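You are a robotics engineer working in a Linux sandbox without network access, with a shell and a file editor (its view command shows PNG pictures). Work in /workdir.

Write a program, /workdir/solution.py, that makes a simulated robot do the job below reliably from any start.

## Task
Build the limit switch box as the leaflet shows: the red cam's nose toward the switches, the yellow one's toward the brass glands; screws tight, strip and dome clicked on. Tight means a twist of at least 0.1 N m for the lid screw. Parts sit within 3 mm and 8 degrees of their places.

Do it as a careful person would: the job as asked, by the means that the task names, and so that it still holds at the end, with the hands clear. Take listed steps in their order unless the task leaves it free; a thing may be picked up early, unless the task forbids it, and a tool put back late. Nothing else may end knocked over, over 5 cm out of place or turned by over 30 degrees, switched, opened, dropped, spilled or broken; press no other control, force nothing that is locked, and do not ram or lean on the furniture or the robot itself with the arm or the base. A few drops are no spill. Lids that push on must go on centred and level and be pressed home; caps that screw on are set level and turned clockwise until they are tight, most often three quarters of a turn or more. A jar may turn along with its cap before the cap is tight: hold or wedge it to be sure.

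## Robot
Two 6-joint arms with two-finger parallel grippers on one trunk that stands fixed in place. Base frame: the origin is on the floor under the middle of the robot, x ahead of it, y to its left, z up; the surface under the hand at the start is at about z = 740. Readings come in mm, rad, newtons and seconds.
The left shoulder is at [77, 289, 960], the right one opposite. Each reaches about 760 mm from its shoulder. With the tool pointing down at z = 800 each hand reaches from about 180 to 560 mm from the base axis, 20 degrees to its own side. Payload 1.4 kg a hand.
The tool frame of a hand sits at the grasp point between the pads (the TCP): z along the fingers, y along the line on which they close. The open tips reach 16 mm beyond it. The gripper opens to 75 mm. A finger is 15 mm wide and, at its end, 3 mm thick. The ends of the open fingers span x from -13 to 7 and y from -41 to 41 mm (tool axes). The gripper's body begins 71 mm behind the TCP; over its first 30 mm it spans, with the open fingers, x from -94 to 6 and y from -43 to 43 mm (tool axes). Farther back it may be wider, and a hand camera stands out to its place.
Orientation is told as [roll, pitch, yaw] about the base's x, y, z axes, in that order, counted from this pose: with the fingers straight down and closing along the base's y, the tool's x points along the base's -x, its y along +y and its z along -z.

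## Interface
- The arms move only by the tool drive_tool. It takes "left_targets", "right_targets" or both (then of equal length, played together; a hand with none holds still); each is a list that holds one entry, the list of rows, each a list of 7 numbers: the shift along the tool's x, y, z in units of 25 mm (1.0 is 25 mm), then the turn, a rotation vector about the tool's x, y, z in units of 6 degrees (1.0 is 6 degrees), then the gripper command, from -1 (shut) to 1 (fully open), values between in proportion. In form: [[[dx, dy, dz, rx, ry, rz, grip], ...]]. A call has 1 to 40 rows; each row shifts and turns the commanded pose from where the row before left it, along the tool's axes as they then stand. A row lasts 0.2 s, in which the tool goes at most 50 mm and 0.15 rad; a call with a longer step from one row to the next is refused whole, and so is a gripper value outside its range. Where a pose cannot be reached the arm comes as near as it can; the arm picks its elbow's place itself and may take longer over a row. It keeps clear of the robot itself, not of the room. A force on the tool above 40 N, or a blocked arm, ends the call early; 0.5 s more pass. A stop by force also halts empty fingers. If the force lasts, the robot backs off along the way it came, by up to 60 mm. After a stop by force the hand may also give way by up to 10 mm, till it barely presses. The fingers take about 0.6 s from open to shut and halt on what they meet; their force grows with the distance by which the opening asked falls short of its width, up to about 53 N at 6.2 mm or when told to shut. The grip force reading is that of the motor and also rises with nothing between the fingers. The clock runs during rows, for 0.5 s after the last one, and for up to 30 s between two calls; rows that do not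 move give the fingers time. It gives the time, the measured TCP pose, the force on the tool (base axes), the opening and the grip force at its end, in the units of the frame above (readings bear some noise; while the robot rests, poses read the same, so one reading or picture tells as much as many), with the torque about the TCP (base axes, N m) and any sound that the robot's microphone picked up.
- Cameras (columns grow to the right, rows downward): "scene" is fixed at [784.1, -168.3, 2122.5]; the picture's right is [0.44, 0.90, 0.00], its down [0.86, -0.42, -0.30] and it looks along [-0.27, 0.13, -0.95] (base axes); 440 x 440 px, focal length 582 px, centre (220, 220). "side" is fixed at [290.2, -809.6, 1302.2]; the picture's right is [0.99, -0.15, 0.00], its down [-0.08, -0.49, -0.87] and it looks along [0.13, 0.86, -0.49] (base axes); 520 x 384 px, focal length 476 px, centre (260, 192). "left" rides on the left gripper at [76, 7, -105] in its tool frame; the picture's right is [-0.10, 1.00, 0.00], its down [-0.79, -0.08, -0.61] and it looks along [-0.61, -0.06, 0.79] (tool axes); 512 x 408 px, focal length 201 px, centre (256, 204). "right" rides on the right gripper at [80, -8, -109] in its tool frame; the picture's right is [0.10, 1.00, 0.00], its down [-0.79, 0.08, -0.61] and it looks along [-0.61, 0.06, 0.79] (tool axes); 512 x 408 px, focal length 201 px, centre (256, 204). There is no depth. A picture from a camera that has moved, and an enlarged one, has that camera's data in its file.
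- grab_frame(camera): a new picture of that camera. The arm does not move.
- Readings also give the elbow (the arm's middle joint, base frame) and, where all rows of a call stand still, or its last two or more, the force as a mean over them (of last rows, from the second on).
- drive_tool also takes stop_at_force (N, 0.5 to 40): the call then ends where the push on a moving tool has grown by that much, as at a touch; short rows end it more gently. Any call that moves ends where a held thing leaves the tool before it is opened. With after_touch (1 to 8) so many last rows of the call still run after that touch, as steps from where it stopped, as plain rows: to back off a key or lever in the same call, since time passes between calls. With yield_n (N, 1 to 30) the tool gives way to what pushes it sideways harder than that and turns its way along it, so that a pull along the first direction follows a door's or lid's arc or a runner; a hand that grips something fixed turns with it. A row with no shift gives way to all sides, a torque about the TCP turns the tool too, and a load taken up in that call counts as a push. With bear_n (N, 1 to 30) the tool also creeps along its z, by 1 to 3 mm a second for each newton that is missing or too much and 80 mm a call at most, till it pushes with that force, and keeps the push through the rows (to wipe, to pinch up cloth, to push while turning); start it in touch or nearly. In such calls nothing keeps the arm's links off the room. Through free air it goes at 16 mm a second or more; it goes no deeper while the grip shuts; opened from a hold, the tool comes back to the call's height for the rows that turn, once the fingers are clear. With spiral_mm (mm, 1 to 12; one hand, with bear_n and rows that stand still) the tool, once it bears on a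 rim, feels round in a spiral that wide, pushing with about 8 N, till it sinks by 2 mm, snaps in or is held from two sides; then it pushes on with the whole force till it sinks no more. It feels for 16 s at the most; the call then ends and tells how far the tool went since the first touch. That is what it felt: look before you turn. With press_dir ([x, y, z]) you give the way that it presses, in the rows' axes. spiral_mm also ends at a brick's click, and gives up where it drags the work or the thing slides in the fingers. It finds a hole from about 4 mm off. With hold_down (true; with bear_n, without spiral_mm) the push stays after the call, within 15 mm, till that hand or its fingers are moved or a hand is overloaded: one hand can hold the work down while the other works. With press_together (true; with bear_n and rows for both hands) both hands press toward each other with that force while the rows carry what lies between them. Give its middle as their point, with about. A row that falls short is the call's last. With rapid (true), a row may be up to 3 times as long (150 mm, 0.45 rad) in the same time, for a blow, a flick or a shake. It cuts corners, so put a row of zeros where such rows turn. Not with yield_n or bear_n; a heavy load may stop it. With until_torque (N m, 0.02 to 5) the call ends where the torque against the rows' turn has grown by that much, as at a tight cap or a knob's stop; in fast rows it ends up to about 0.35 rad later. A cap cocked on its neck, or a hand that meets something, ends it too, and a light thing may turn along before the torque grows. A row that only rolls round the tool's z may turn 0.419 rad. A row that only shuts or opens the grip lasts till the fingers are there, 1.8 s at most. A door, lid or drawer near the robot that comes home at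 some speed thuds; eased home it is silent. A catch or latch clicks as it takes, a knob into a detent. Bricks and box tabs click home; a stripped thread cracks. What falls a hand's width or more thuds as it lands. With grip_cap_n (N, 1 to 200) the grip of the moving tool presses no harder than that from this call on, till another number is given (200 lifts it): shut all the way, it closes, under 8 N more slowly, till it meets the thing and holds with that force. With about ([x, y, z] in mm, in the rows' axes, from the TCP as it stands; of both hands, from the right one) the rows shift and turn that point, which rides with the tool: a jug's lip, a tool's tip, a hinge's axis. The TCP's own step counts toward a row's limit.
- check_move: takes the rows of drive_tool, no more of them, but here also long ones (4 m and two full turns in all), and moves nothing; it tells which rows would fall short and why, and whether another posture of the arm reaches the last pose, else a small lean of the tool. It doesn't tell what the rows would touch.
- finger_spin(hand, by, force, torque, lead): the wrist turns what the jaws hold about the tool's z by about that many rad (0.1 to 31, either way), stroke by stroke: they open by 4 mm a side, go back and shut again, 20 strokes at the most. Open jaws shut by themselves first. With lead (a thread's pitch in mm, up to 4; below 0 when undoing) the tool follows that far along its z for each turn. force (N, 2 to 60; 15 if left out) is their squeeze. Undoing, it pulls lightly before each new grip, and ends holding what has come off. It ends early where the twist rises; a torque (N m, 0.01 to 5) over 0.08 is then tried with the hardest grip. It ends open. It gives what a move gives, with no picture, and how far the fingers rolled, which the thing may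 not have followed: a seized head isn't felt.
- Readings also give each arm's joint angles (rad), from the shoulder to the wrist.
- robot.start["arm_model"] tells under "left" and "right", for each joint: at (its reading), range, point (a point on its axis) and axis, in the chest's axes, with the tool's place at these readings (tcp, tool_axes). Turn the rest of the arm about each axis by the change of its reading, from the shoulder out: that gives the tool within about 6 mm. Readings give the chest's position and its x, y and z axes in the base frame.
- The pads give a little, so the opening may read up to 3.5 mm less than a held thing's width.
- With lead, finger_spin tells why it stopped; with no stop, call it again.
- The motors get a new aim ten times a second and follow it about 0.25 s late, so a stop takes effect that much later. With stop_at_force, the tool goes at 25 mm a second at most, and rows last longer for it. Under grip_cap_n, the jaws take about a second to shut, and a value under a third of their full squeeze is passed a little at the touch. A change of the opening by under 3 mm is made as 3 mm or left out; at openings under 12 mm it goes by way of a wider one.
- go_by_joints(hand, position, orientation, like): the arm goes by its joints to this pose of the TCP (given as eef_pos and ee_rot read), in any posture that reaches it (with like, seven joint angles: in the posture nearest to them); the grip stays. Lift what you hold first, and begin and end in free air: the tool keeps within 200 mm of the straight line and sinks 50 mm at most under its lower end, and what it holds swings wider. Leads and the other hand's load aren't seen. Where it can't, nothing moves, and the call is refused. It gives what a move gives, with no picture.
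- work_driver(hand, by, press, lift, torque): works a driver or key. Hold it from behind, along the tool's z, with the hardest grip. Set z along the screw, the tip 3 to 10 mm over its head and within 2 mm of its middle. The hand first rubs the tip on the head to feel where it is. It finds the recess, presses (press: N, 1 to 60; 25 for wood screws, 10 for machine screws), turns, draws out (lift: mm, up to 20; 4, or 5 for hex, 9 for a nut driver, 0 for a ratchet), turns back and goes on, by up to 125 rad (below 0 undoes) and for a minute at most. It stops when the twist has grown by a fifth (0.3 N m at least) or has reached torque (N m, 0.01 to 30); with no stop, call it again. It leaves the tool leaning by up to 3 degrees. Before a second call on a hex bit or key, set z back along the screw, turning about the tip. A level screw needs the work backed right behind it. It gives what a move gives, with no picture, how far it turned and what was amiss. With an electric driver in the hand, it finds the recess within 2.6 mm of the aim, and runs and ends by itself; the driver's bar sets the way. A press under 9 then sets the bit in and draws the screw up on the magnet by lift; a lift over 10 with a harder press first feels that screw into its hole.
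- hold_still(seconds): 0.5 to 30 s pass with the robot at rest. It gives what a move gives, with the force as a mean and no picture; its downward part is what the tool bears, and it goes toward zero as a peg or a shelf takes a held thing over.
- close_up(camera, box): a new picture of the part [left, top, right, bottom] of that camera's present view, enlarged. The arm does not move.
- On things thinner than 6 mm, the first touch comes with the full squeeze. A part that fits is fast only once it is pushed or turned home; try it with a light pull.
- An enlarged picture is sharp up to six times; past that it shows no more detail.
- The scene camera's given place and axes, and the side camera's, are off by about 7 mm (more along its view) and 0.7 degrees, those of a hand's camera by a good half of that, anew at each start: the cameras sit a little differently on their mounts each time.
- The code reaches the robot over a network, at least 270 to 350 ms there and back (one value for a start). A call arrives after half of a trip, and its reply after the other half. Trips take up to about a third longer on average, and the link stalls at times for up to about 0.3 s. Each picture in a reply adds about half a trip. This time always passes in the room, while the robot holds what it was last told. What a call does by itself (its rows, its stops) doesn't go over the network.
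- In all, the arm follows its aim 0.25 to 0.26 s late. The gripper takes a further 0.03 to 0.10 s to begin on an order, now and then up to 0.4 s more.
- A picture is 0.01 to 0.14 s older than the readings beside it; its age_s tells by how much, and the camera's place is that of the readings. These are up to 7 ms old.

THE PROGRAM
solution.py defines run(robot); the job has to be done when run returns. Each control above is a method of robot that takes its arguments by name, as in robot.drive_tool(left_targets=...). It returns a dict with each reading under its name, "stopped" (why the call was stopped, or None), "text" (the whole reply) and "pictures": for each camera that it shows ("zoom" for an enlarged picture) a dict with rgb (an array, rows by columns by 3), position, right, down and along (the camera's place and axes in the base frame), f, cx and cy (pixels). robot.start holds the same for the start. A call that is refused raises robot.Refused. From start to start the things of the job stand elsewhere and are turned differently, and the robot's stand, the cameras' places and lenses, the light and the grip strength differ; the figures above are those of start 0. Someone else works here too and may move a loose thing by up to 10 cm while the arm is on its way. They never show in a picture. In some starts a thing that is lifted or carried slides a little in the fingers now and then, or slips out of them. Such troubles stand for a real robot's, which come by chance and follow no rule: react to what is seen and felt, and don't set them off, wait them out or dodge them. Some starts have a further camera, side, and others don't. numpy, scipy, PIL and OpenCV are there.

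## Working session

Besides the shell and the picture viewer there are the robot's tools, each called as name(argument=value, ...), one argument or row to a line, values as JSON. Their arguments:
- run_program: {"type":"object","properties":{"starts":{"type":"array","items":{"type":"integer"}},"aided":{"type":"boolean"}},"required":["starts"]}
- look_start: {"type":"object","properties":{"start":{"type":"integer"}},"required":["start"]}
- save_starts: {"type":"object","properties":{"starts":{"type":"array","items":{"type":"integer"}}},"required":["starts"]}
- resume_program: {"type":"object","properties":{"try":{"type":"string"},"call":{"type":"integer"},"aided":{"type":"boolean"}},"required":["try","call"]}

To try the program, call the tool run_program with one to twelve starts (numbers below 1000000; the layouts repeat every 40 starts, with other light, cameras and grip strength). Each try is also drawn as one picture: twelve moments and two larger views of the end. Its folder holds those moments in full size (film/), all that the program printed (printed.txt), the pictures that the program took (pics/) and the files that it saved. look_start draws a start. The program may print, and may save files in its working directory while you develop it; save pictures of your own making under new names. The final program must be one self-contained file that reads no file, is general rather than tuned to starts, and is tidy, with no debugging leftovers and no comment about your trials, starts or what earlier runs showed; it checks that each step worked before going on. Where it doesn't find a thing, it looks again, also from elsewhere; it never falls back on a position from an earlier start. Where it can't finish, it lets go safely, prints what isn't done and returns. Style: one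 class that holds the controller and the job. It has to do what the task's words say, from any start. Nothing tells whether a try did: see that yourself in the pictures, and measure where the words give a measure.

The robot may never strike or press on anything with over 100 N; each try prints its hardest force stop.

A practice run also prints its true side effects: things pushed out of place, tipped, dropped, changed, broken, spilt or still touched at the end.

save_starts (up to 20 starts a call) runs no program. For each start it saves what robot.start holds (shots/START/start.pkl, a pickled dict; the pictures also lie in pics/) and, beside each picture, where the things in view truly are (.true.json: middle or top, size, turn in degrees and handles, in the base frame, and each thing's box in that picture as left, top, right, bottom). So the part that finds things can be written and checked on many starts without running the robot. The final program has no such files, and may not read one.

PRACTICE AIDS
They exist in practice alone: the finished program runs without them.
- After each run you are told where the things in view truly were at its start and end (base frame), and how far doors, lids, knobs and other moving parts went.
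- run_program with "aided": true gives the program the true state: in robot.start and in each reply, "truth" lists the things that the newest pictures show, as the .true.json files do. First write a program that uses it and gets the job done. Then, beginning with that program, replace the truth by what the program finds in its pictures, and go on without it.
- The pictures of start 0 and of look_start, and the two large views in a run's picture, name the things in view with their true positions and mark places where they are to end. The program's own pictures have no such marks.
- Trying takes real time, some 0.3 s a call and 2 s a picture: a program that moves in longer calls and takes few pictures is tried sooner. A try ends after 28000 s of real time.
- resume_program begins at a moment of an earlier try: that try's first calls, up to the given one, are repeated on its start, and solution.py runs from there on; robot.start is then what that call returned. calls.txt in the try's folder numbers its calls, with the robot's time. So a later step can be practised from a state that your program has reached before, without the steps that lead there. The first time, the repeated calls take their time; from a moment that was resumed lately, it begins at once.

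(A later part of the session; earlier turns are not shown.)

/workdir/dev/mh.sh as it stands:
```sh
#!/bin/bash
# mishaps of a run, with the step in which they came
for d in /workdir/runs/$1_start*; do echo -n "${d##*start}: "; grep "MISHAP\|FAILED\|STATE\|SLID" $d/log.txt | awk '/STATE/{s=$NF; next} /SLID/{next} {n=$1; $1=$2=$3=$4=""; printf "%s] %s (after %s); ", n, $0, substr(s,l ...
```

run_program(
  starts=[93,94,95,96,97,98,99,100,101,102,103,104],
)

```text
start 93: the program ran to its end; ended at 1636 s after 836 calls; force stops 0; side effects: none; picture: runs/043_start93/film.png
truly, at the start (base frame, mm): switch box base middle [429.0, -95.0, 796.0], turned -142.0 degrees; micro switch middle [446.0, 247.0, 753.0], turned -101.0 degrees; micro switch middle [411.0, 176.0, 753.0], turned -83.0 degrees; switch spacer middle [281.0, 33.0, 743.0], turned -76.0 degrees; red cam middle [415.0, 81.0, 748.0], turned -108.0 degrees; yellow cam middle [502.0, 51.0, 748.0], turned -62.0 degrees; switch box lid middle [504.0, -332.0, 777.0], turned -106.0 degrees; beacon drum middle [360.0, -281.0, 760.0], turned 42.0 degrees; terminal strip middle [498.0, 198.0, 756.0], turned -146.0 degrees; lid screw middle [331.0, 96.0, 744.0], turned -173.0 degrees; lid screw middle [458.0, 58.0, 744.0], turned -152.0 degrees; clear dome middle [267.0, -221.0, 755.0], turned -134.0 degrees; electric cross screwdriver middle [580.0, 207.0, 899.0], turned -97.0 degrees; way bar (green end pushed in: it drives in; red: o middle [576.0, 208.0, 848.0], slid to 5.0 (shut -5.0, open 5.0); electric cross screwdriver shaft middle [581.0, 207.0, 795.0], turned to 0.0 degrees (shut 0.0, open 360.0)
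truly, at the end (base frame, mm): switch box base middle [357.0, -40.0, 796.0], turned -156.0 degrees; micro switch middle [387.0, -30.0, 801.0], turned -156.0 degrees; micro switch middle [387.0, -29.0, 785.0], turned -156.0 degrees; switch spacer middle [391.0, -28.0, 793.0], turned -156.0 degrees; red cam middle [361.0, -41.0, 788.0], turned 24.0 degrees; yellow cam middle [357.0, -39.0, 804.0], turned 114.0 degrees; switch box lid middle [359.0, -42.0, 816.0], turned -156.0 degrees; beacon drum middle [358.0, -42.0, 853.0], turned 24.0 degrees; terminal strip middle [326.0, -56.0, 788.0], turned 23.0 degrees; lid screw middle [287.0, -73.0, 788.0], turned 82.0 degrees; lid screw middle [430.0, -10.0, 788.0], turned 144.0 degrees; clear dome middle [359.0, -42.0, 856.0], turned -85.0 degrees
truly, parts that move: way bar (green end pushed in: it drives in; red: o slides from -5 (shut) to 5 (open) mm: 5 at the start, 5 to 5 on the way, 5 at the end; electric cross screwdriver shaft turns from 0 (shut) to 360 (open) degrees: 0 at the start, -3847 to 0 on the way, -3847 at the end
The box is built.

start 94: the program ran to its end; ended at 2272 s after 1072 calls; force stops 0; side effects: none; picture: runs/043_start94/film.png
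truly, at the start (base frame, mm): switch box base middle [398.0, 60.0, 796.0], turned 113.0 degrees; micro switch middle [328.0, 323.0, 753.0], turned -109.0 degrees; micro switch middle [312.0, 243.0, 753.0], turned -69.0 degrees; switch spacer middle [243.0, -92.0, 743.0], turned -127.0 degrees; red cam middle [233.0, 103.0, 748.0], turned -77.0 degrees; yellow cam middle [470.0, 422.0, 748.0], turned -141.0 degrees; switch box lid middle [522.0, -258.0, 775.0], turned 5.0 degrees; beacon drum middle [369.0, -183.0, 760.0], turned 108.0 degrees; terminal strip middle [196.0, 246.0, 748.0], turned 20.0 degrees; lid screw middle [286.0, -6.0, 744.0], turned -55.0 degrees; lid screw middle [317.0, -72.0, 744.0], turned -126.0 degrees; clear dome middle [188.0, -283.0, 755.0], turned 0.0 degrees; electric cross screwdriver middle [482.0, 274.0, 899.0], turned -89.0 degrees; way bar (green end pushed in: it drives in; red: o middle [478.0, 274.0, 848.0], slid to 5.0 (shut -5.0, open 5.0); leaflet middle [684.0, 73.0, 873.0], turned -78.0 degrees
truly, at the end (base frame, mm): switch box base middle [419.0, 99.0, 796.0], turned 39.0 degrees; micro switch middle [392.0, 81.0, 801.0], turned 38.0 degrees; micro switch middle [392.0, 81.0, 785.0], turned 38.0 degrees; switch spacer middle [390.0, 79.0, 793.0], turned 38.0 degrees; red cam middle [415.0, 99.0, 788.0], turned -141.0 degrees; yellow cam middle [419.0, 99.0, 804.0], turned -51.0 degrees; switch box lid middle [417.0, 101.0, 816.0], turned 39.0 degrees; beacon drum middle [417.0, 101.0, 853.0], turned -141.0 degrees; terminal strip middle [445.0, 123.0, 788.0], turned -142.0 degrees; lid screw middle [478.0, 150.0, 788.0], turned 79.0 degrees; lid screw middle [357.0, 52.0, 788.0], turned -31.0 degrees; clear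 dome middle [417.0, 101.0, 856.0], turned -73.0 degrees; electric cross screwdriver middle [481.0, 274.0, 899.0], turned -90.0 degrees; way bar (green end pushed in: it drives in; red: o middle [477.0, 274.0, 848.0], slid to 5.0 (shut -5.0, open 5.0)
truly, parts that move: way bar (green end pushed in: it drives in; red: o slides from -5 (shut) to 5 (open) mm: 5 at the start, 5 to 5 on the way, 5 at the end; electric cross screwdriver shaft turns from 0 (shut) to 360 (open) degrees: 0 at the start, -3900 to 0 on the way, -3900 at the end
The box is built.

start 95: the program ran to its end; ended at 2367 s after 1145 calls; force stops 0; side effects: none; picture: runs/043_start95/film.png
truly, at the start (base frame, mm): switch box base middle [369.0, 227.0, 796.0], turned 174.0 degrees; micro switch middle [438.0, 353.0, 753.0], turned -100.0 degrees; micro switch middle [398.0, 405.0, 753.0], turned -71.0 degrees; switch spacer middle [567.0, 77.0, 743.0], turned 128.0 degrees; red cam middle [440.0, 572.0, 748.0], turned 141.0 degrees; yellow cam middle [403.0, 130.0, 748.0], turned -46.0 degrees; switch box lid middle [324.0, -43.0, 769.0], turned -103.0 degrees; beacon drum middle [498.0, 100.0, 752.0], turned 167.0 degrees; terminal strip middle [507.0, 473.0, 747.0], turned 9.0 degrees; lid screw middle [542.0, 171.0, 744.0], turned 130.0 degrees; lid screw middle [394.0, -179.0, 749.0], turned -163.0 degrees; clear dome middle [409.0, -304.0, 755.0], turned 167.0 degrees; electric cross screwdriver middle [560.0, 389.0, 899.0], turned -86.0 degrees; way bar (green end pushed in: it drives in; red: o middle [555.0, 389.0, 848.0], slid to 5.0 (shut -5.0, open 5.0); electric cross screwdriver shaft middle [561.0, 389.0, 795.0], turned to 0.0 degrees (shut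 0.0, open 360.0)
truly, at the end (base frame, mm): switch box base middle [336.0, 194.0, 796.0], turned 25.0 degrees; micro switch middle [306.0, 183.0, 801.0], turned 25.0 degrees; micro switch middle [306.0, 183.0, 785.0], turned 25.0 degrees; switch spacer middle [303.0, 182.0, 793.0], turned -155.0 degrees; red cam middle [332.0, 195.0, 788.0], turned -155.0 degrees; yellow cam middle [336.0, 194.0, 804.0], turned -64.0 degrees; switch box lid middle [334.0, 196.0, 816.0], turned -155.0 degrees; beacon drum middle [335.0, 197.0, 853.0], turned 25.0 degrees; terminal strip middle [367.0, 211.0, 788.0], turned 24.0 degrees; lid screw middle [264.0, 163.0, 788.0], turned -30.0 degrees; lid screw middle [405.0, 229.0, 788.0], turned -159.0 degrees; clear dome middle [334.0, 196.0, 856.0], turned 131.0 degrees; electric cross screwdriver middle [559.0, 389.0, 899.0], turned -86.0 degrees; way bar (green end pushed in: it drives in; red: o middle [555.0, 389.0, 848.0], slid to 5.0 (shut -5.0, open 5.0)
truly, parts that move: way bar (green end pushed in: it drives in; red: o slides from -5 (shut) to 5 (open) mm: 5 at the start, 5 to 5 on the way, 5 at the end; electric cross screwdriver shaft turns from 0 (shut) to 360 (open) degrees: 0 at the start, -3841.8 to 0 on the way, -3841.8 at the end
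The box is built.

start 96: the program ran to its end; ended at 1734 s after 879 calls; force stops 1, the hardest at 40 N; side effects: none; picture: runs/043_start96/film.png
truly, at the start (base frame, mm): switch box base middle [511.0, 149.0, 796.0], turned -161.0 degrees; micro switch middle [442.0, 303.0, 753.0], turned -64.0 degrees; micro switch middle [386.0, 248.0, 759.0], turned -85.0 degrees; switch spacer middle [310.0, 136.0, 743.0], turned -4.0 degrees; red cam middle [461.0, 475.0, 748.0], turned -170.0 degrees; yellow cam middle [507.0, 46.0, 748.0], turned 106.0 degrees; switch box lid middle [588.0, -157.0, 777.0], turned 84.0 degrees; beacon drum middle [342.0, -168.0, 752.0], turned 22.0 degrees; terminal strip middle [479.0, -150.0, 756.0], turned 98.0 degrees; lid screw middle [447.0, 30.0, 744.0], turned -71.0 degrees; lid screw middle [440.0, -214.0, 752.0], turned -105.0 degrees; clear dome middle [438.0, -330.0, 760.0], turned -170.0 degrees; electric cross screwdriver middle [579.0, 294.0, 899.0], turned -86.0 degrees
truly, at the end (base frame, mm): switch box base middle [335.0, -35.0, 796.0], turned -158.0 degrees; micro switch middle [365.0, -25.0, 801.0], turned -158.0 degrees; micro switch middle [365.0, -25.0, 785.0], turned -158.0 degrees; switch spacer middle [368.0, -24.0, 793.0], turned 22.0 degrees; red cam middle [338.0, -36.0, 788.0], turned 22.0 degrees; yellow cam middle [335.0, -34.0, 804.0], turned 112.0 degrees; switch box lid middle [336.0, -37.0, 816.0], turned 22.0 degrees; beacon drum middle [335.0, -37.0, 853.0], turned 22.0 degrees; terminal strip middle [303.0, -50.0, 788.0], turned -158.0 degrees; lid screw middle [408.0, -8.0, 788.0], turned -38.0 degrees; lid screw middle [263.0, -66.0, 788.0], turned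 129.0 degrees; clear dome middle [336.0, -37.0, 856.0], turned 66.0 degrees
truly, parts that move: way bar (green end pushed in: it drives in; red: o slides from -5 (shut) to 5 (open) mm: 5 at the start, 5 to 5 on the way, 5 at the end; electric cross screwdriver shaft turns from 0 (shut) to 360 (open) degrees: 0 at the start, -3857.1 to 0 on the way, -3857.1 at the end
The box is built.

start 97: the program ran to its end; ended at 1985 s after 984 calls; force stops 0; side effects: none; picture: runs/043_start97/film.png
truly, at the start (base frame, mm): switch box base middle [361.0, -59.0, 796.0], turned -90.0 degrees; micro switch middle [361.0, 192.0, 756.0], turned -90.0 degrees; micro switch middle [382.0, 122.0, 753.0], turned -77.0 degrees; switch spacer middle [268.0, 19.0, 743.0], turned -84.0 degrees; red cam middle [240.0, 257.0, 748.0], turned 65.0 degrees; yellow cam middle [490.0, 277.0, 750.0], turned 104.0 degrees; switch box lid middle [466.0, -313.0, 777.0], turned -22.0 degrees; beacon drum middle [524.0, -142.0, 752.0], turned -148.0 degrees; terminal strip middle [412.0, -192.0, 748.0], turned -120.0 degrees; lid screw middle [438.0, -12.0, 744.0], turned 139.0 degrees; lid screw middle [479.0, -201.0, 744.0], turned 94.0 degrees; clear dome middle [246.0, -365.0, 755.0], turned 134.0 degrees; electric cross screwdriver middle [535.0, 163.0, 899.0], turned -91.0 degrees; way bar (green end pushed in: it drives in; red: o middle [531.0, 163.0, 848.0], slid to 5.0 (shut -5.0, open 5.0); electric cross screwdriver shaft middle [536.0, 163.0, 795.0], turned to 0.0 degrees (shut 0.0, open 360.0)
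truly, at the end (base frame, mm): switch box base middle [342.0, -111.0, 796.0], turned 11.0 degrees; micro switch middle [311.0, -115.0, 785.0], turned 12.0 degrees; micro switch middle [311.0, -114.0, 801.0], turned 11.0 degrees; switch spacer middle [308.0, -115.0, 793.0], turned -168.0 degrees; red cam middle [339.0, -109.0, 788.0], turned -169.0 degrees; yellow cam middle [343.0, -111.0, 804.0], turned -79.0 degrees; switch box lid middle [342.0, -109.0, 816.0], turned 11.0 degrees; beacon drum middle [342.0, -108.0, 853.0], turned 11.0 degrees; terminal strip middle [376.0, -102.0, 788.0], turned -169.0 degrees; lid screw middle [418.0, -93.0, 788.0], turned -172.0 degrees; lid screw middle [265.0, -124.0, 788.0], turned 24.0 degrees; clear dome middle [342.0, -109.0, 856.0], turned -169.0 degrees
truly, parts that move: way bar (green end pushed in: it drives in; red: o slides from -5 (shut) to 5 (open) mm: 5 at the start, 5 to 5 on the way, 5 at the end; electric cross screwdriver shaft turns from 0 (shut) to 360 (open) degrees: 0 at the start, -3814.4 to 0 on the way, -3814.3 at the end
The box is built.

start 98: the program ran to its end; ended at 2119 s after 1016 calls; force stops 0; side effects: none; picture: runs/043_start98/film.png
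truly, at the start (base frame, mm): switch box base middle [460.0, -41.0, 796.0], turned 125.0 degrees; micro switch middle [465.0, 297.0, 753.0], turned -71.0 degrees; micro switch middle [400.0, 229.0, 758.0], turned -85.0 degrees; switch spacer middle [330.0, 125.0, 743.0], turned 88.0 degrees; red cam middle [474.0, 244.0, 756.0], turned 94.0 degrees; yellow cam middle [532.0, 302.0, 748.0], turned 153.0 degrees; switch box lid middle [484.0, -337.0, 776.0], turned -91.0 degrees; beacon drum middle [341.0, -328.0, 752.0], turned -41.0 degrees; terminal strip middle [522.0, 349.0, 754.0], turned 107.0 degrees; lid screw middle [293.0, 74.0, 744.0], turned -172.0 degrees; clear dome middle [285.0, 10.0, 755.0], turned -24.0 degrees; electric cross screwdriver middle [581.0, 267.0, 899.0], turned -90.0 degrees; way bar (green end pushed in: it drives in; red: o middle [576.0, 267.0, 848.0], slid to 5.0 (shut -5.0, open 5.0)
truly, at the end (base frame, mm): switch box base middle [418.0, 67.0, 796.0], turned -156.0 degrees; micro switch middle [448.0, 78.0, 801.0], turned -156.0 degrees; micro switch middle [448.0, 78.0, 785.0], turned -157.0 degrees; switch spacer middle [451.0, 79.0, 793.0], turned -156.0 degrees; red cam middle [422.0, 66.0, 788.0], turned 24.0 degrees; yellow cam middle [418.0, 68.0, 804.0], turned 114.0 degrees; switch box lid middle [419.0, 65.0, 816.0], turned 24.0 degrees; beacon drum middle [419.0, 65.0, 853.0], turned -156.0 degrees; terminal strip middle [387.0, 51.0, 788.0], turned -156.0 degrees; lid screw middle [491.0, 96.0, 788.0], turned -36.0 degrees; clear dome middle [419.0, 65.0, 856.0], turned -12.0 degrees
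truly, parts that move: way bar (green end pushed in: it drives in; red: o slides from -5 (shut) to 5 (open) mm: 5 at the start, 5 to 5 on the way, 5 at the end; electric cross screwdriver shaft turns from 0 (shut) to 360 (open) degrees: 0 at the start, -3937.2 to 0 on the way, -3937.2 at the end
The box is built.

start 99: the program ran to its end; ended at 2209 s after 1031 calls; force stops 0; side effects: none; picture: runs/043_start99/film.png
truly, at the start (base frame, mm): switch box base middle [323.0, 17.0, 796.0], turned -36.0 degrees; micro switch middle [346.0, 311.0, 753.0], turned -73.0 degrees; micro switch middle [326.0, 256.0, 753.0], turned -95.0 degrees; switch spacer middle [211.0, 139.0, 743.0], turned 21.0 degrees; red cam middle [454.0, 407.0, 748.0], turned -70.0 degrees; yellow cam middle [339.0, 201.0, 756.0], turned -139.0 degrees; switch box lid middle [536.0, -260.0, 774.0], turned -153.0 degrees; beacon drum middle [519.0, 66.0, 752.0], turned -68.0 degrees; terminal strip middle [411.0, 152.0, 748.0], turned -43.0 degrees; lid screw middle [450.0, -45.0, 744.0], turned 128.0 degrees; lid screw middle [323.0, -107.0, 750.0], turned 172.0 degrees; clear dome middle [530.0, -10.0, 755.0], turned -93.0 degrees; electric cross screwdriver middle [485.0, 302.0, 899.0], turned -87.0 degrees; way bar (green end pushed in: it drives in; red: o middle [481.0, 301.0, 848.0], slid to 5.0 (shut -5.0, open 5.0); electric cross screwdriver shaft middle [486.0, 302.0, 795.0], turned to 0.0 degrees (shut 0.0, open 360.0); leaflet middle [696.0, 87.0, 873.0], turned -93.0 degrees
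truly, at the end (base frame, mm): switch box base middle [408.0, -23.0, 796.0], turned -7.0 degrees; micro switch middle [377.0, -17.0, 785.0], turned -7.0 degrees; micro switch middle [378.0, -16.0, 801.0], turned -7.0 degrees; switch spacer middle [375.0, -16.0, 793.0], turned 173.0 degrees; red cam middle [406.0, -21.0, 788.0], turned 173.0 degrees; yellow cam middle [408.0, -23.0, 804.0], turned -97.0 degrees; switch box lid middle [409.0, -20.0, 816.0], turned 172.0 degrees; beacon drum middle [409.0, -21.0, 853.0], turned -7.0 degrees; terminal strip middle [444.0, -25.0, 788.0], turned -8.0 degrees; lid screw middle [486.0, -31.0, 788.0], turned -36.0 degrees; lid screw middle [331.0, -11.0, 788.0], turned -159.0 degrees; clear dome middle [409.0, -20.0, 856.0], turned -5.0 degrees; electric cross screwdriver middle [489.0, 302.0, 899.0], turned -87.0 degrees; way bar (green end pushed in: it drives in; red: o middle [483.0, 301.0, 849.0], slid to 5.0 (shut -5.0, open 5.0)
truly, parts that move: way bar (green end pushed in: it drives in; red: o slides from -5 (shut) to 5 (open) mm: 5 at the start, 5 to 5 on the way, 5 at the end; electric cross screwdriver shaft turns from 0 (shut) to 360 (open) degrees: 0 at the start, -3849.9 to 0 on the way, -3849.9 at the end
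The box is built.

start 100: the program ran to its end; ended at 1992 s after 976 calls; force stops 0; side effects: none; picture: runs/043_start100/film.png
truly, at the start (base frame, mm): switch box base middle [515.0, -116.0, 796.0], turned -110.0 degrees; micro switch middle [443.0, 205.0, 753.0], turned -66.0 degrees; micro switch middle [408.0, 131.0, 753.0], turned -112.0 degrees; switch spacer middle [358.0, -66.0, 743.0], turned -13.0 degrees; red cam middle [501.0, 334.0, 748.0], turned -72.0 degrees; yellow cam middle [515.0, 194.0, 754.0], turned 16.0 degrees; switch box lid middle [540.0, -363.0, 777.0], turned 96.0 degrees; beacon drum middle [364.0, -146.0, 752.0], turned 164.0 degrees; terminal strip middle [595.0, 260.0, 748.0], turned -34.0 degrees; lid screw middle [318.0, -5.0, 744.0], turned 122.0 degrees; lid screw middle [326.0, -339.0, 744.0], turned 129.0 degrees; clear dome middle [280.0, -204.0, 755.0], turned -97.0 degrees; electric cross screwdriver middle [575.0, 175.0, 899.0], turned -91.0 degrees; way bar (green end pushed in: it drives in; red: o middle [570.0, 175.0, 848.0], slid to 5.0 (shut -5.0, open 5.0); electric cross screwdriver shaft middle [575.0, 175.0, 795.0], turned to 0.0 degrees (shut 0.0, open 360.0)
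truly, at the end (base frame, mm): switch box base middle [294.0, 22.0, 796.0], turned -140.0 degrees; micro switch middle [319.0, 41.0, 785.0], turned -140.0 degrees; micro switch middle [320.0, 41.0, 801.0], turned -140.0 degrees; switch spacer middle [322.0, 43.0, 793.0], turned 40.0 degrees; red cam middle [298.0, 22.0, 788.0], turned 41.0 degrees; yellow cam middle [294.0, 23.0, 804.0], turned 130.0 degrees; switch box lid middle [295.0, 20.0, 816.0], turned -140.0 degrees; beacon drum middle [295.0, 20.0, 853.0], turned 40.0 degrees; terminal strip middle [269.0, -2.0, 788.0], turned 40.0 degrees; lid screw middle [355.0, 71.0, 788.0], turned -66.0 degrees; lid screw middle [236.0, -30.0, 788.0], turned -171.0 degrees; clear dome middle [295.0, 20.0, 856.0], turned 127.0 degrees
truly, parts that move: way bar (green end pushed in: it drives in; red: o slides from -5 (shut) to 5 (open) mm: 5 at the start, 5 to 5 on the way, 5 at the end; electric cross screwdriver shaft turns from 0 (shut) to 360 (open) degrees: 0 at the start, -3851.6 to 0 on the way, -3851.6 at the end
The box is built.

start 101: the program ran to its end; ended at 1606 s after 822 calls; force stops 0; side effects: none; picture: runs/043_start101/film.png
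truly, at the start (base frame, mm): switch box base middle [425.0, 97.0, 796.0], turned 117.0 degrees; micro switch middle [404.0, 340.0, 753.0], turned -69.0 degrees; micro switch middle [390.0, 240.0, 754.0], turned -104.0 degrees; switch spacer middle [474.0, 451.0, 743.0], turned 2.0 degrees; red cam middle [621.0, 131.0, 748.0], turned 144.0 degrees; yellow cam middle [481.0, 239.0, 756.0], turned -113.0 degrees; switch box lid middle [539.0, -280.0, 776.0], turned 107.0 degrees; beacon drum middle [353.0, -83.0, 752.0], turned 118.0 degrees; terminal strip middle [282.0, 223.0, 748.0], turned 128.0 degrees; lid screw middle [442.0, -85.0, 744.0], turned 168.0 degrees; clear dome middle [421.0, -304.0, 760.0], turned -43.0 degrees; electric cross screwdriver middle [580.0, 307.0, 899.0], turned -86.0 degrees; way bar (green end pushed in: it drives in; red: o middle [575.0, 307.0, 848.0], slid to 5.0 (shut -5.0, open 5.0); electric cross screwdriver shaft middle [581.0, 307.0, 795.0], turned to 0.0 degrees (shut 0.0, open 360.0)
truly, at the end (base frame, mm): switch box base middle [365.0, 51.0, 796.0], turned 23.0 degrees; micro switch middle [335.0, 41.0, 801.0], turned 24.0 degrees; micro switch middle [335.0, 41.0, 785.0], turned 22.0 degrees; switch spacer middle [332.0, 40.0, 793.0], turned 23.0 degrees; red cam middle [361.0, 52.0, 788.0], turned -157.0 degrees; yellow cam middle [365.0, 51.0, 804.0], turned -67.0 degrees; switch box lid middle [364.0, 53.0, 816.0], turned -157.0 degrees; beacon drum middle [364.0, 54.0, 853.0], turned -157.0 degrees; terminal strip middle [397.0, 67.0, 788.0], turned -157.0 degrees; lid screw middle [436.0, 83.0, 788.0], turned -44.0 degrees; lid screw middle [292.0, 23.0, 788.0], turned 151.0 degrees; clear dome middle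 [364.0, 53.0, 856.0], turned 66.0 degrees
truly, parts that move: way bar (green end pushed in: it drives in; red: o slides from -5 (shut) to 5 (open) mm: 5 at the start, 5 to 5 on the way, 5 at the end; electric cross screwdriver shaft turns from 0 (shut) to 360 (open) degrees: 0 at the start, -3929.1 to 0 on the way, -3929.1 at the end
The box is built.

start 102: the program ran to its end; ended at 1910 s after 1005 calls; force stops 0; side effects: none; picture: runs/043_start102/film.png
truly, at the start (base frame, mm): switch box base middle [476.0, 29.0, 796.0], turned -87.0 degrees; micro switch middle [348.0, 231.0, 753.0], turned -110.0 degrees; micro switch middle [296.0, 193.0, 753.0], turned -85.0 degrees; switch spacer middle [311.0, 150.0, 751.0], turned 116.0 degrees; red cam middle [206.0, 78.0, 748.0], turned -37.0 degrees; yellow cam middle [407.0, 198.0, 756.0], turned 141.0 degrees; switch box lid middle [487.0, -291.0, 777.0], turned -85.0 degrees; beacon drum middle [383.0, -362.0, 760.0], turned -52.0 degrees; terminal strip middle [380.0, -98.0, 748.0], turned 134.0 degrees; lid screw middle [578.0, -377.0, 744.0], turned -88.0 degrees; lid screw middle [516.0, -166.0, 744.0], turned -54.0 degrees; clear dome middle [360.0, -470.0, 755.0], turned -36.0 degrees; electric cross screwdriver middle [484.0, 210.0, 899.0], turned -85.0 degrees; way bar (green end pushed in: it drives in; red: o middle [479.0, 210.0, 848.0], slid to 5.0 (shut -5.0, open 5.0); electric cross screwdriver shaft middle [485.0, 210.0, 795.0], turned to 0.0 degrees (shut 0.0, open 360.0); leaflet middle [697.0, -122.0, 873.0], turned -85.0 degrees
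truly, at the end (base frame, mm): switch box base middle [395.0, 38.0, 796.0], turned -153.0 degrees; micro switch middle [424.0, 51.0, 801.0], turned -153.0 degrees; micro switch middle [425.0, 50.0, 785.0], turned -153.0 degrees; switch spacer middle [427.0, 52.0, 793.0], turned -153.0 degrees; red cam middle [399.0, 37.0, 788.0], turned 27.0 degrees; yellow cam middle [394.0, 39.0, 804.0], turned 117.0 degrees; switch box lid middle [396.0, 36.0, 816.0], turned 27.0 degrees; beacon drum middle [396.0, 36.0, 853.0], turned 27.0 degrees; terminal strip middle [365.0, 20.0, 788.0], turned -153.0 degrees; lid screw middle [326.0, 1.0, 788.0], turned 80.0 degrees; lid screw middle [465.0, 71.0, 788.0], turned 132.0 degrees; clear dome middle [396.0, 36.0, 856.0], turned -162.0 degrees
truly, parts that move: way bar (green end pushed in: it drives in; red: o slides from -5 (shut) to 5 (open) mm: 5 at the start, 5 to 5 on the way, 5 at the end; electric cross screwdriver shaft turns from 0 (shut) to 360 (open) degrees: 0 at the start, -3852.7 to 0 on the way, -3852.7 at the end
The box is built.

start 103: the program ran to its end; ended at 1587 s after 808 calls; force stops 0; side effects: none; picture: runs/043_start103/film.png
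truly, at the start (base frame, mm): switch box base middle [337.0, -14.0, 796.0], turned 105.0 degrees; micro switch middle [446.0, 260.0, 753.0], turned -82.0 degrees; micro switch middle [459.0, 321.0, 753.0], turned -103.0 degrees; switch spacer middle [446.0, 171.0, 743.0], turned -79.0 degrees; red cam middle [441.0, 51.0, 748.0], turned 62.0 degrees; yellow cam middle [517.0, 292.0, 754.0], turned -172.0 degrees; switch box lid middle [560.0, -186.0, 777.0], turned 73.0 degrees; beacon drum middle [481.0, -347.0, 752.0], turned 156.0 degrees; terminal strip middle [316.0, 396.0, 748.0], turned 103.0 degrees; lid screw middle [456.0, 124.0, 744.0], turned 166.0 degrees; lid screw middle [334.0, 142.0, 744.0], turned 62.0 degrees; clear dome middle [355.0, -202.0, 755.0], turned 65.0 degrees; electric cross screwdriver middle [578.0, 302.0, 899.0], turned -85.0 degrees; way bar (green end pushed in: it drives in; red: o middle [573.0, 302.0, 848.0], slid to 5.0 (shut -5.0, open 5.0); electric cross screwdriver shaft middle [579.0, 302.0, 795.0], turned to 0.0 degrees (shut 0.0, open 360.0)
truly, at the end (base frame, mm): switch box base middle [332.0, -40.0, 796.0], turned -156.0 degrees; micro switch middle [362.0, -30.0, 785.0], turned -156.0 degrees; micro switch middle [362.0, -29.0, 801.0], turned -155.0 degrees; switch spacer middle [365.0, -28.0, 793.0], turned -156.0 degrees; red cam middle [335.0, -42.0, 788.0], turned 24.0 degrees; yellow cam middle [517.0, 292.0, 754.0], turned -172.0 degrees; switch box lid middle [333.0, -43.0, 816.0], turned -156.0 degrees; beacon drum middle [333.0, -43.0, 853.0], turned 24.0 degrees; terminal strip middle [301.0, -57.0, 788.0], turned -156.0 degrees; lid screw middle [404.0, -11.0, 788.0], turned 176.0 degrees;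 lid screw middle [262.0, -74.0, 788.0], turned 140.0 degrees; clear dome middle [333.0, -43.0, 856.0], turned -97.0 degrees
truly, parts that move: way bar (green end pushed in: it drives in; red: o slides from -5 (shut) to 5 (open) mm: 5 at the start, 5 to 5 on the way, 5 at the end; electric cross screwdriver shaft turns from 0 (shut) to 360 (open) degrees: 0 at the start, -3916.2 to 0 on the way, -3916.2 at the end
The box is built.

start 104: the program ran to its end; ended at 2176 s after 1071 calls; force stops 0; side effects: none; picture: runs/043_start104/film.png
truly, at the start (base frame, mm): switch box base middle [455.0, 4.0, 796.0], turned 86.0 degrees; micro switch middle [269.0, 209.0, 759.0], turned -99.0 degrees; micro switch middle [326.0, 205.0, 753.0], turned -109.0 degrees; switch spacer middle [328.0, -112.0, 743.0], turned 146.0 degrees; red cam middle [177.0, 299.0, 748.0], turned -86.0 degrees; yellow cam middle [253.0, 66.0, 748.0], turned 175.0 degrees; switch box lid middle [433.0, -313.0, 777.0], turned -49.0 degrees; beacon drum middle [283.0, -283.0, 756.0], turned 19.0 degrees; terminal strip middle [176.0, -20.0, 748.0], turned -141.0 degrees; lid screw middle [514.0, -459.0, 744.0], turned -97.0 degrees; lid screw middle [262.0, -374.0, 744.0], turned 91.0 degrees; clear dome middle [290.0, -202.0, 759.0], turned -71.0 degrees; electric cross screwdriver middle [464.0, 209.0, 899.0], turned -85.0 degrees; way bar (green end pushed in: it drives in; red: o middle [459.0, 209.0, 848.0], slid to 5.0 (shut -5.0, open 5.0); electric cross screwdriver shaft middle [465.0, 209.0, 795.0], turned to 0.0 degrees (shut 0.0, open 360.0); leaflet middle [685.0, 18.0, 873.0], turned -82.0 degrees
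truly, at the end (base frame, mm): switch box base middle [378.0, 13.0, 796.0], turned -154.0 degrees; micro switch middle [408.0, 25.0, 801.0], turned -154.0 degrees; micro switch middle [408.0, 25.0, 785.0], turned -154.0 degrees; switch spacer middle [411.0, 26.0, 793.0], turned -154.0 degrees; red cam middle [382.0, 12.0, 788.0], turned 26.0 degrees; yellow cam middle [378.0, 13.0, 804.0], turned 116.0 degrees; switch box lid middle [379.0, 11.0, 816.0], turned 26.0 degrees; beacon drum middle [379.0, 11.0, 853.0], turned 26.0 degrees; terminal strip middle [348.0, -4.0, 788.0], turned 26.0 degrees; lid screw middle [309.0, -23.0, 788.0], turned 83.0 degrees; lid screw middle [449.0, 45.0, 788.0], turned -154.0 degrees; clear dome middle [379.0, 11.0, 856.0], turned 177.0 degrees
truly, parts that move: way bar (green end pushed in: it drives in; red: o slides from -5 (shut) to 5 (open) mm: 5 at the start, 5 to 5 on the way, 5 at the end; electric cross screwdriver shaft turns from 0 (shut) to 360 (open) degrees: 0 at the start, -5206.1 to 0 on the way, -5206.1 at the end
The box is built.
```

```bash
cd /workdir/dev; ./mh.sh 043; grep -n -i -E "yellow|STATE" ../runs/043_start103/log.txt | cut -c1-220 | head -40
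```

```text
100: 
101: 
102: [367] red cam did not go down (after upper_switch); 
103: [342] no grip reaches yellow cam (after red_cam); [350] no grip reaches yellow cam (after red_cam); [358] no grip reaches yellow cam (after red_cam); [366] no grip reaches yellow cam (after red_cam); [374] no grip reaches yellow cam (after red_cam); [382] no grip reaches yellow cam (after red_cam); [390] no grip reaches yellow cam (after red_cam); [390] ('yellow cam',) it went wrong 7 times (after red_cam); 
104: [806] second screw did not come tight (after e_first_screw); [866] second screw did not come tight (after e_first_screw); 
93: 
94: [177] base slipped out of fingers (after ind_the_parts); [321] right hand did not get where it should (after lower_switch); 
95: [193] lower switch is not where it was (after _within_reach); [967] second screw did not come tight (after e_first_screw); 
96: [712] left arm was stopped on its way (after e_first_screw); 
97: [371] red cam did not go down (after upper_switch); 
98: [380] left hand did not get where it should (after red_cam); [598] first screw is not where it was (after lid); 
99: [782] left arm was stopped on its way (after e_first_screw); [784] right arm was stopped on its way (after e_first_screw); [803] right hand did not get where it should (after e_first_screw); 
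22:[44 74s cpu6] STATE find_the_base
41:[74 134s cpu11] STATE find_the_driver
58:[150 286s cpu26] candidates yellow cam [(0.77, array([516., 301.]))]
59:[155 306s cpu27] inspect yellow cam 0.49 [517.38 299.6  749.11] -165.59 146.58
60:[160 323s cpu29] inspect yellow cam 1.15 [516.13 299.81 753.95] -171.66 30.77
68:[172 350s cpu35] STATE find_the_parts
85:[197 410s cpu40] STATE set_the_base_within_reach
114:[234 475s cpu43] STATE lower_switch
140:[267 533s cpu45] STATE spacer
166:[300 595s cpu48] STATE upper_switch
201:[342 669s cpu52] STATE red_cam
202:[342 669s cpu60] MISHAP no grip reaches the yellow cam
204:[350 693s cpu61] inspect yellow cam 1.15 [515.96 302.17 753.24] -170.97 30.53
205:[350 693s cpu64] MISHAP no grip reaches the yellow cam
207:[358 712s cpu66] inspect yellow cam 1.15 [515.27 303.54 753.33] -171.36 30.59
208:[358 712s cpu69] MISHAP no grip reaches the yellow cam
210:[366 731s cpu70] inspect yellow cam 1.16 [516.09 303.79 753.42] -171.05 30.6
211:[366 731s cpu73] MISHAP no grip reaches the yellow cam
213:[374 752s cpu75] inspect yellow cam 1.15 [516.41 301.95 753.36] -171.21 30.47
214:[374 752s cpu78] MISHAP no grip reaches the yellow cam
216:[382 771s cpu79] inspect yellow cam 1.17 [515.05 304.42 753.41] -170.81 30.72
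217:[382 771s cpu82] MISHAP no grip reaches the yellow cam
219:[390 792s cpu84] inspect yellow cam 1.16 [515.97 302.76 754.76] -170.71 30.34
220:[390 792s cpu87] MISHAP no grip reaches the yellow cam
221:[390 792s cpu87] FAILED ('yellow cam',) it went wrong 7 times
223:[394 801s cpu87] STATE yellow_cam
256:[436 883s cpu90] STATE strip
258:[436 883s cpu91] STATE set_the_base_within_reach_of_the_driver
291:[473 960s cpu95] STATE lid
332:[533 1074s cpu103] STATE first_screw
372:[595 1194s cpu110] STATE second_screw
409:[649 1302s cpu117] STATE tighten_the_first_screw
437:[690 1378s cpu120] STATE tighten_the_second_screw
461:[725 1433s cpu122] STATE put_the_driver_back
487:[760 1500s cpu126] STATE drum
526:[806 1580s cpu131] STATE dome
```

```bash
cd /workdir; cat src/h_survey.py src/g_sight.py
```

```text
    # ------------------------------------------------------------ finding the things

    def taken(self, places, margin=0, but=PLATES):
        """Which of the places lie within a known thing."""
        return clearance(np.c_[places, np.full(len(places), margin)][:, None], self.obstacles(but), 0) < 0

    def scan(self, places, span, radius, slope=-1.0):
        """Pictures of the table round each of the places, as cells: view, centre and reach."""
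        cells = []
        for place in np.array(places, float):
            hand = self.vantage(HANDS if abs(place[1]) < 200 else [HANDS[int(place[1] < 0)]], place, span,
                                lambda along, q: 3 * np.abs(along[:, 2] - slope), list(self.things))
            if hand:
                cells.append((self.look(hand, place, radius), place, 0.85 * radius))
        return cells

    def scan_table(self, shift=0):
        rows = [[(x + shift / 2, y + shift, TABLE + 8) for x in (255, 435, 615)[::1 - 2 * (k % 2)]]
                for k, y in enumerate(range(540, -541, -180))]
        return self.scan(sum(rows, []), 370, 125)

    def candidates(self, kind_, cells, tries):
        """Likely poses of a kind of thing in these cells, best first."""
        radius, found = model_of(kind_)['radius'], []
        places = [(heat, place, view) for view, centre, reach in cells for heat, place in leads(kind_, view, centre, reach)]
        for heat, place, view in sorted(places, key=lambda lead: -lead[0]):
            if len(found) < tries and not self.taken([place - 4 * UP], 6)[0] and all(
                    np.linalg.norm(place - earlier) > 0.5 * radius for *_, earlier in found):
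                view = self.facing(view)
                if in_sight(view, place[None] + 8 * UP)[0]:
                    evidence, X = recognise(kind_, view, place, 0.7 * radius)
                    found.append((evidence + heat, X, place))
        found.sort(key=lambda fit: -fit[0])
        self.note('candidates', kind_, [(round(float(e), 2), p[:2].round()) for e, X, p in found[:5]])
        return [X for merit, X, _ in found if merit > 0.3]

    def inspect(self, name):
        """Looks closely at a thing from two sides, and fits its pose. Tells whether it is what it seemed."""
        thing, views, ways = self.things[name], [], []
        kind_, model = thing['kind'], model_of(thing['kind'])
        beneath = self.fitted() if self.on_box(name) else ['stand'] * (name == 'driver')

        def wish(along, q):
            return 4 * np.abs(along[:, 2] + 0.78) + sum(5 * np.maximum(along @ way - 0.45, 0) for way in ways)

        for _ in range(2):
            middle = apply(thing['X'], model['middle'])
            hand = self.vantage(HANDS, middle, 215 + 1.2 * model['radius'], wish, [name, *beneath])
            if not hand:
                return False
            views.append(self.facing(self.look(hand, middle, 1.2 * model['radius'] + 18), [name]))
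            ways.append(unit(middle - views[-1]['camera'][:3, 3]))
        quality, X, thing['firm'] = identify(kind_, thing['X'], views)
        thing['X'] = unspun(kind_, X, rot_z(np.degrees(np.arctan2(X[1, 2], X[0, 2]))))
        self.note('inspect', name, quality, apply(thing['X'], model['middle']), heading(thing['X']), angle(thing['X'][:3, 2], UP))
        middle = apply(thing['X'], model['middle'])
        return quality > KINDS[kind_]['least'] and not self.taken([middle], but=[name, *PLATES, *beneath])[0]

    def find(self, name, cells):
        """Tries the likely places of a part in these cells. Tells whether it was found."""
        kind_ = STEPS[name]['kind']
        self.things.pop(name, None)
        likely = self.candidates(kind_, cells, 8)
        for X in likely[:3] + likely[:1]:
            self.things[name] = dict(kind=kind_, X=X)
            if self.inspect(name):
                return True
            del self.things[name]
        return False

    def seek(self, name, near=None):
        """Searches anew for a part: round where it was last, then all over the table."""
        self.things.pop(name, None)
        around = [] if near is None else [[(*near[:2], TABLE + 8)], np.c_[ring(130, *near[:2], 5), np.full(5, TABLE + 8)]]
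        if not (any(self.find(name, self.scan(places, 370, 150)) for places in around)
                or any(self.find(name, self.scan_table(shift)) for shift in (0, 70))):
            raise LookupError(f'the {name} was not found')

    def find_large(self, kind_, cells):
        guesses = [X for cell in cells for X in self.candidates(kind_, [cell], 3)[:1]]
        fits = [([judge(kind_, X, [view])[0] for view, *_ in cells], X) for X in guesses]
        self.note('large', kind_, [(np.round(marks, 2), X[:3, 3].round()) for marks, X in fits])
        marks, X = max(fits, key=lambda fit: max(fit[0]) + 0.3 * sum(fit[0]), default=([0], None))
        if max(marks) > 0.6:
            self.things[kind_] = dict(kind=kind_, X=X, lead=0.0)
        return max(marks) > 0.6

    def find_flat(self, kind_, cells):
        score, X = sweep(kind_, [view for view, *_ in cells], lambda places: self.taken(places, but=()))
        self.note('flat', kind_, score, X[:3, 3], heading(X))
        if score > 0.25:
            self.things[kind_] = dict(kind=kind_, X=X)
        return score > 0.25

    def locate_base(self):
        """Learns how the cameras sit, finds the base, and roughly learns the errors of the arms on it."""
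        for hand in HANDS:
            self.park(hand)
        for hand in HANDS if 'base' not in self.things else ():
            if not any(self.measure_fingers(hand) for _ in range(3)):
                raise LookupError(f'the {hand} camera does not show its fingers')
        if 'base' not in self.things and not any(
                self.find_large('base', self.scan([(x, y + shift, 790) for y in (-130, 130)], 400, 240))
                for x, shift in ((450, 0), (380, 60), (500, -200), (500, 200))):
            raise LookupError('the base was not found')
        self.learn_arms(380, 4)

    def locate_tall_things(self):
        """Finds the driver and the leaflet, so that the arms may come nearer to the table and be known better."""
        cells = []
        for slope, x, shift in ((-0.6, 660, 0), (-0.7, 600, -60), (-0.5, 660, 60), (-0.8, 540, 0), (-0.6, 720, 120)):
            cells += self.scan([(x, y + shift, 860) for y in (330, 80, -200)], 430, 300, slope)
            if (STOOD in self.things or self.find_large(STOOD, cells[-3:])) & (
                    'leaflet' in self.things or self.find_flat('leaflet', cells)):
                break
        else:
            raise LookupError('the driver or the leaflet was not found')
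        self.unseen = LOW_THINGS
        self.learn_arms(260, 3)
        if not any(self.inspect(STOOD) for _ in range(3)):
            raise LookupError('the driver was not found')
        X = self.things.pop(STOOD)['X']
        self.things.update(stand=dict(kind='stand', X=X), driver=dict(kind='driver', X=X @ IN_STAND, firm=firmness(3, 2)))
        if self.things['base']['lead'] < 0:
            self.things['base']['X'] = self.things['base']['X'] @ pose(rot_z(180))

    def locate_parts(self):
        cells = self.scan_table()
        for plate in PLATES:
            if plate not in self.things:
                self.find_flat(plate, cells)
        for name in sorted(STEPS, key=lambda name: -model_of(STEPS[name]['kind'])['radius']):
            self.find(name, cells)
        for name in STEPS:
            if name not in self.things:
                self.seek(name)
        self.edge = table_edge([self.facing(view) for view, *_ in cells], [thing['X'][:3, 3] for thing in self.things.values()])
        self.note('edge', self.edge[0, 3], heading(self.edge))

    # ------------------------------------------------------------ looking

    def look(self, hand, point, radius):
        """An enlarged picture of what lies within radius of the point."""
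        lens = dict(self.lens[hand], camera=self.tool(hand) @ self.mount[hand])
        across = swing(UP, point - lens['camera'][:3, 3])
        pixels = project(lens, point + np.c_[ring(radius, n=8), np.zeros(8)] @ across.T)
        frame = np.array(lens['rgb'].shape[1::-1])
        half = frame / 2 * np.clip((np.ptp(pixels, axis=0) / frame).max(), 1 / 6, 1)
        middle = np.clip((pixels.min(0) + pixels.max(0)) / 2, half, frame - half)
        box = [int(round(edge)) for edge in np.r_[middle - half, middle + half]]
        picture = self.listen(self.robot.close_up(camera=hand, box=box))['pictures']['zoom']
        read = camera_pose(picture) @ inverse(self.stated_mount[hand])
        tool = true_pose(self.arms[hand], read)
        blockers = np.vstack([fingers_at(round(self.width(hand)))['faces'], prism(rect(52, 60, -44), -100, -62)['faces']])
        view = make_view(picture, tool @ self.mount[hand])
        view['tint'][:2] = self.tints[hand]
        return dict(view, blockers=apply(tool, blockers), hand=hand, read=read, tool=tool)

    def vantage(self, hands, point, span, wish, but=()):
        """Takes a hand's camera to where it sees the point from span mm away, and tells which hand.

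        wish gives a cost to rows of viewing directions and motor angles.
        """
        options = []
        for hand in hands:
            arm, count = self.arms[hand], 700
            outward = np.arctan2(*(point - arm['root'])[1::-1])
            pitch, lean, roll, aside, ahead, far = self.dice.uniform(-1, 1, (6, count))
            R = (axis_turns(2, outward) @ axis_turns(1, pitch - 0.2) @ axis_turns(0, 0.7 * lean)
                 @ axis_turns(2, 1.9 * roll) @ DOWN)
            along = (R @ unit(np.c_[-0.2 + 0.06 * ahead, 0.25 * aside, np.ones(count)])[..., None])[..., 0]
            eyes = point - along * span * (1 + 0.15 * far[:, None])
            q, slack = motor_joints(arm, pose(R, eyes - R @ self.mount[hand][:3, 3]))
            cost = wish(along, q) + 0.1 * np.linalg.norm(q - self.joints(hand), axis=1) + 0.4 * (hand in self.parked)
            best = [k for k in np.argsort(cost) if slack[k] > 0.06][:160]
            if best:
                sight = np.linspace(eyes[best], point - 15 * along[best], 16, axis=1)
                sight = np.concatenate([sight, np.broadcast_to(np.linspace(10, 5, 16)[:, None], (len(best), 16, 1))], -1)
                free = (self.room(hand, q[best]) > MARGIN) & (
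                    clearance(sight, [(np.eye(4), TRUNK), *self.obstacles(but)], 0) > 0)
                options += [(cost[k], hand, q[k]) for k in np.array(best)[free]]
        for _, hand, q in sorted(options, key=lambda option: option[0])[:5]:
            if self.travel(hand, q):
                return hand
        return None

    def facing(self, view, but=()):
        """The view with the known things in it as blockers."""
        eye, faces = view['camera'][:3, 3], [view['blockers'], prism(rect(125, 440, 38), 785, 855)['faces']]
        middle, corner = rays(view, [np.array(view['rgb'].shape[1::-1]) / 2, (0, 0)])
        for other, thing in self.things.items():
            low, high = bounds(KINDS[thing['kind']]['blocks'])
            toward = apply(thing['X'], (low + high) / 2) - eye
            extent = np.degrees(np.linalg.norm(high - low) / 2 / np.linalg.norm(toward))
            if other not in (*but, *PLATES) and angle(toward, middle) < angle(corner, middle) + extent:
                faces.append(apply(thing['X'], model_of(thing['kind'])['faces']))
        return dict(view, blockers=np.vstack(faces))

    # ------------------------------------------------------------ getting to know the arms

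    def measure_fingers(self, hand):
        """Finds how the camera sits on the hand, from pictures of the open fingers before the table."""
        views, side = [], 1 if hand == 'left' else -1
        for turn in (0.5, -0.1, -0.6):
            self.travel(hand, np.array([side * turn, 0.15, 1.45, 1.45, 0, -side * turn]))
            view = self.look(hand, apply(self.tool(hand), [-10, 0, 0]), 55)
            views.append(dict(moved_view(view, inverse(view['tool'])), blockers=np.zeros((0, 4, 3))))
        fingers, ray = fingers_at(round(self.width(hand))), -unit(self.mount[hand][:3, 3])
        middle = fingers['point'].mean(0)
        guesses = [pose(at=apply(X, middle) - middle) for depth in range(-20, 21, 5)
                   for X in search(fingers, [pose(at=depth * ray)], views[0], 20, 1)]
        X, score, _ = best_fit(fingers, guesses, views, 5, prior=(np.eye(4), firmness(12, 0.33)))
        self.note('fingers', hand, score, gap(np.eye(4), X))
        if score > 0.4:
            self.mount[hand] = inverse(X) @ self.mount[hand]
        return score > 0.4

    def sight_base(self, hand, span):
        """Looks at the base from a posture unlike the earlier ones, and fits the arms' errors anew."""
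        def wish(along, q):
            novelty = np.min([np.linalg.norm((q - earlier) * [2, 2, 2, 1, 1, 0.6], axis=1) for earlier in stations], 0)
            return 4 * np.maximum(along[:, 2] + 0.7, 0) - np.minimum(novelty, 2)

        base, model, stations = self.things['base'], model_of('base'), self.stations[hand]
        middle = apply(base['X'], 50 * UP)
        if not self.vantage([hand], middle, span, wish, ['base']):
            return False
        reach = 110 if len(stations) < 3 else 45
        stations.append(self.joints(hand))
        view = self.facing(self.look(hand, middle, 90 + reach), ['base'])
        guesses = search(model, [base['X'] @ pose(rot_z(turn)) for turn in (-10, 0, 10)], view, reach, 3)
        if not guesses:
            return False
        X = best_fit(model, guesses, [view], 10, 0.8, hops=3)[0]
        view = self.facing(self.look(hand, apply(X, 50 * UP), 95), ['base'])
        half_turn = pose(rot_z(180))
        fits = [best_fit(model, [X @ turn], [view], 4, 0.35, hops=4) for turn in (np.eye(4), half_turn)]
        X, score = max((fits[0][0], fits[0][1]), (fits[1][0] @ half_turn, fits[1][1]), key=lambda fit: fit[1])
        self.note('sight', hand, fits[0][1], fits[1][1], gap(base['X'], X))
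        if score < 0.4:
            return False
        base['lead'] += fits[0][1] - fits[1][1]
        self.sightings.append((hand, view['read'], inverse(view['tool']) @ X))
        base['X'], misses = calibrate(self.arms, self.sightings, base['X'])
        self.note('misses', np.abs(misses).mean(0), np.abs(misses).max(0))
        return True

    def learn_arms(self, span, count):
        for hand in HANDS[::-1]:
            seen = sum(self.sight_base(hand, span) for _ in range(count))
            if seen < count - 1 and sum(self.sight_base(hand, span) for _ in range(count)) + seen < count - 1:
                raise LookupError(f'the {hand} camera lost sight of the base')
```

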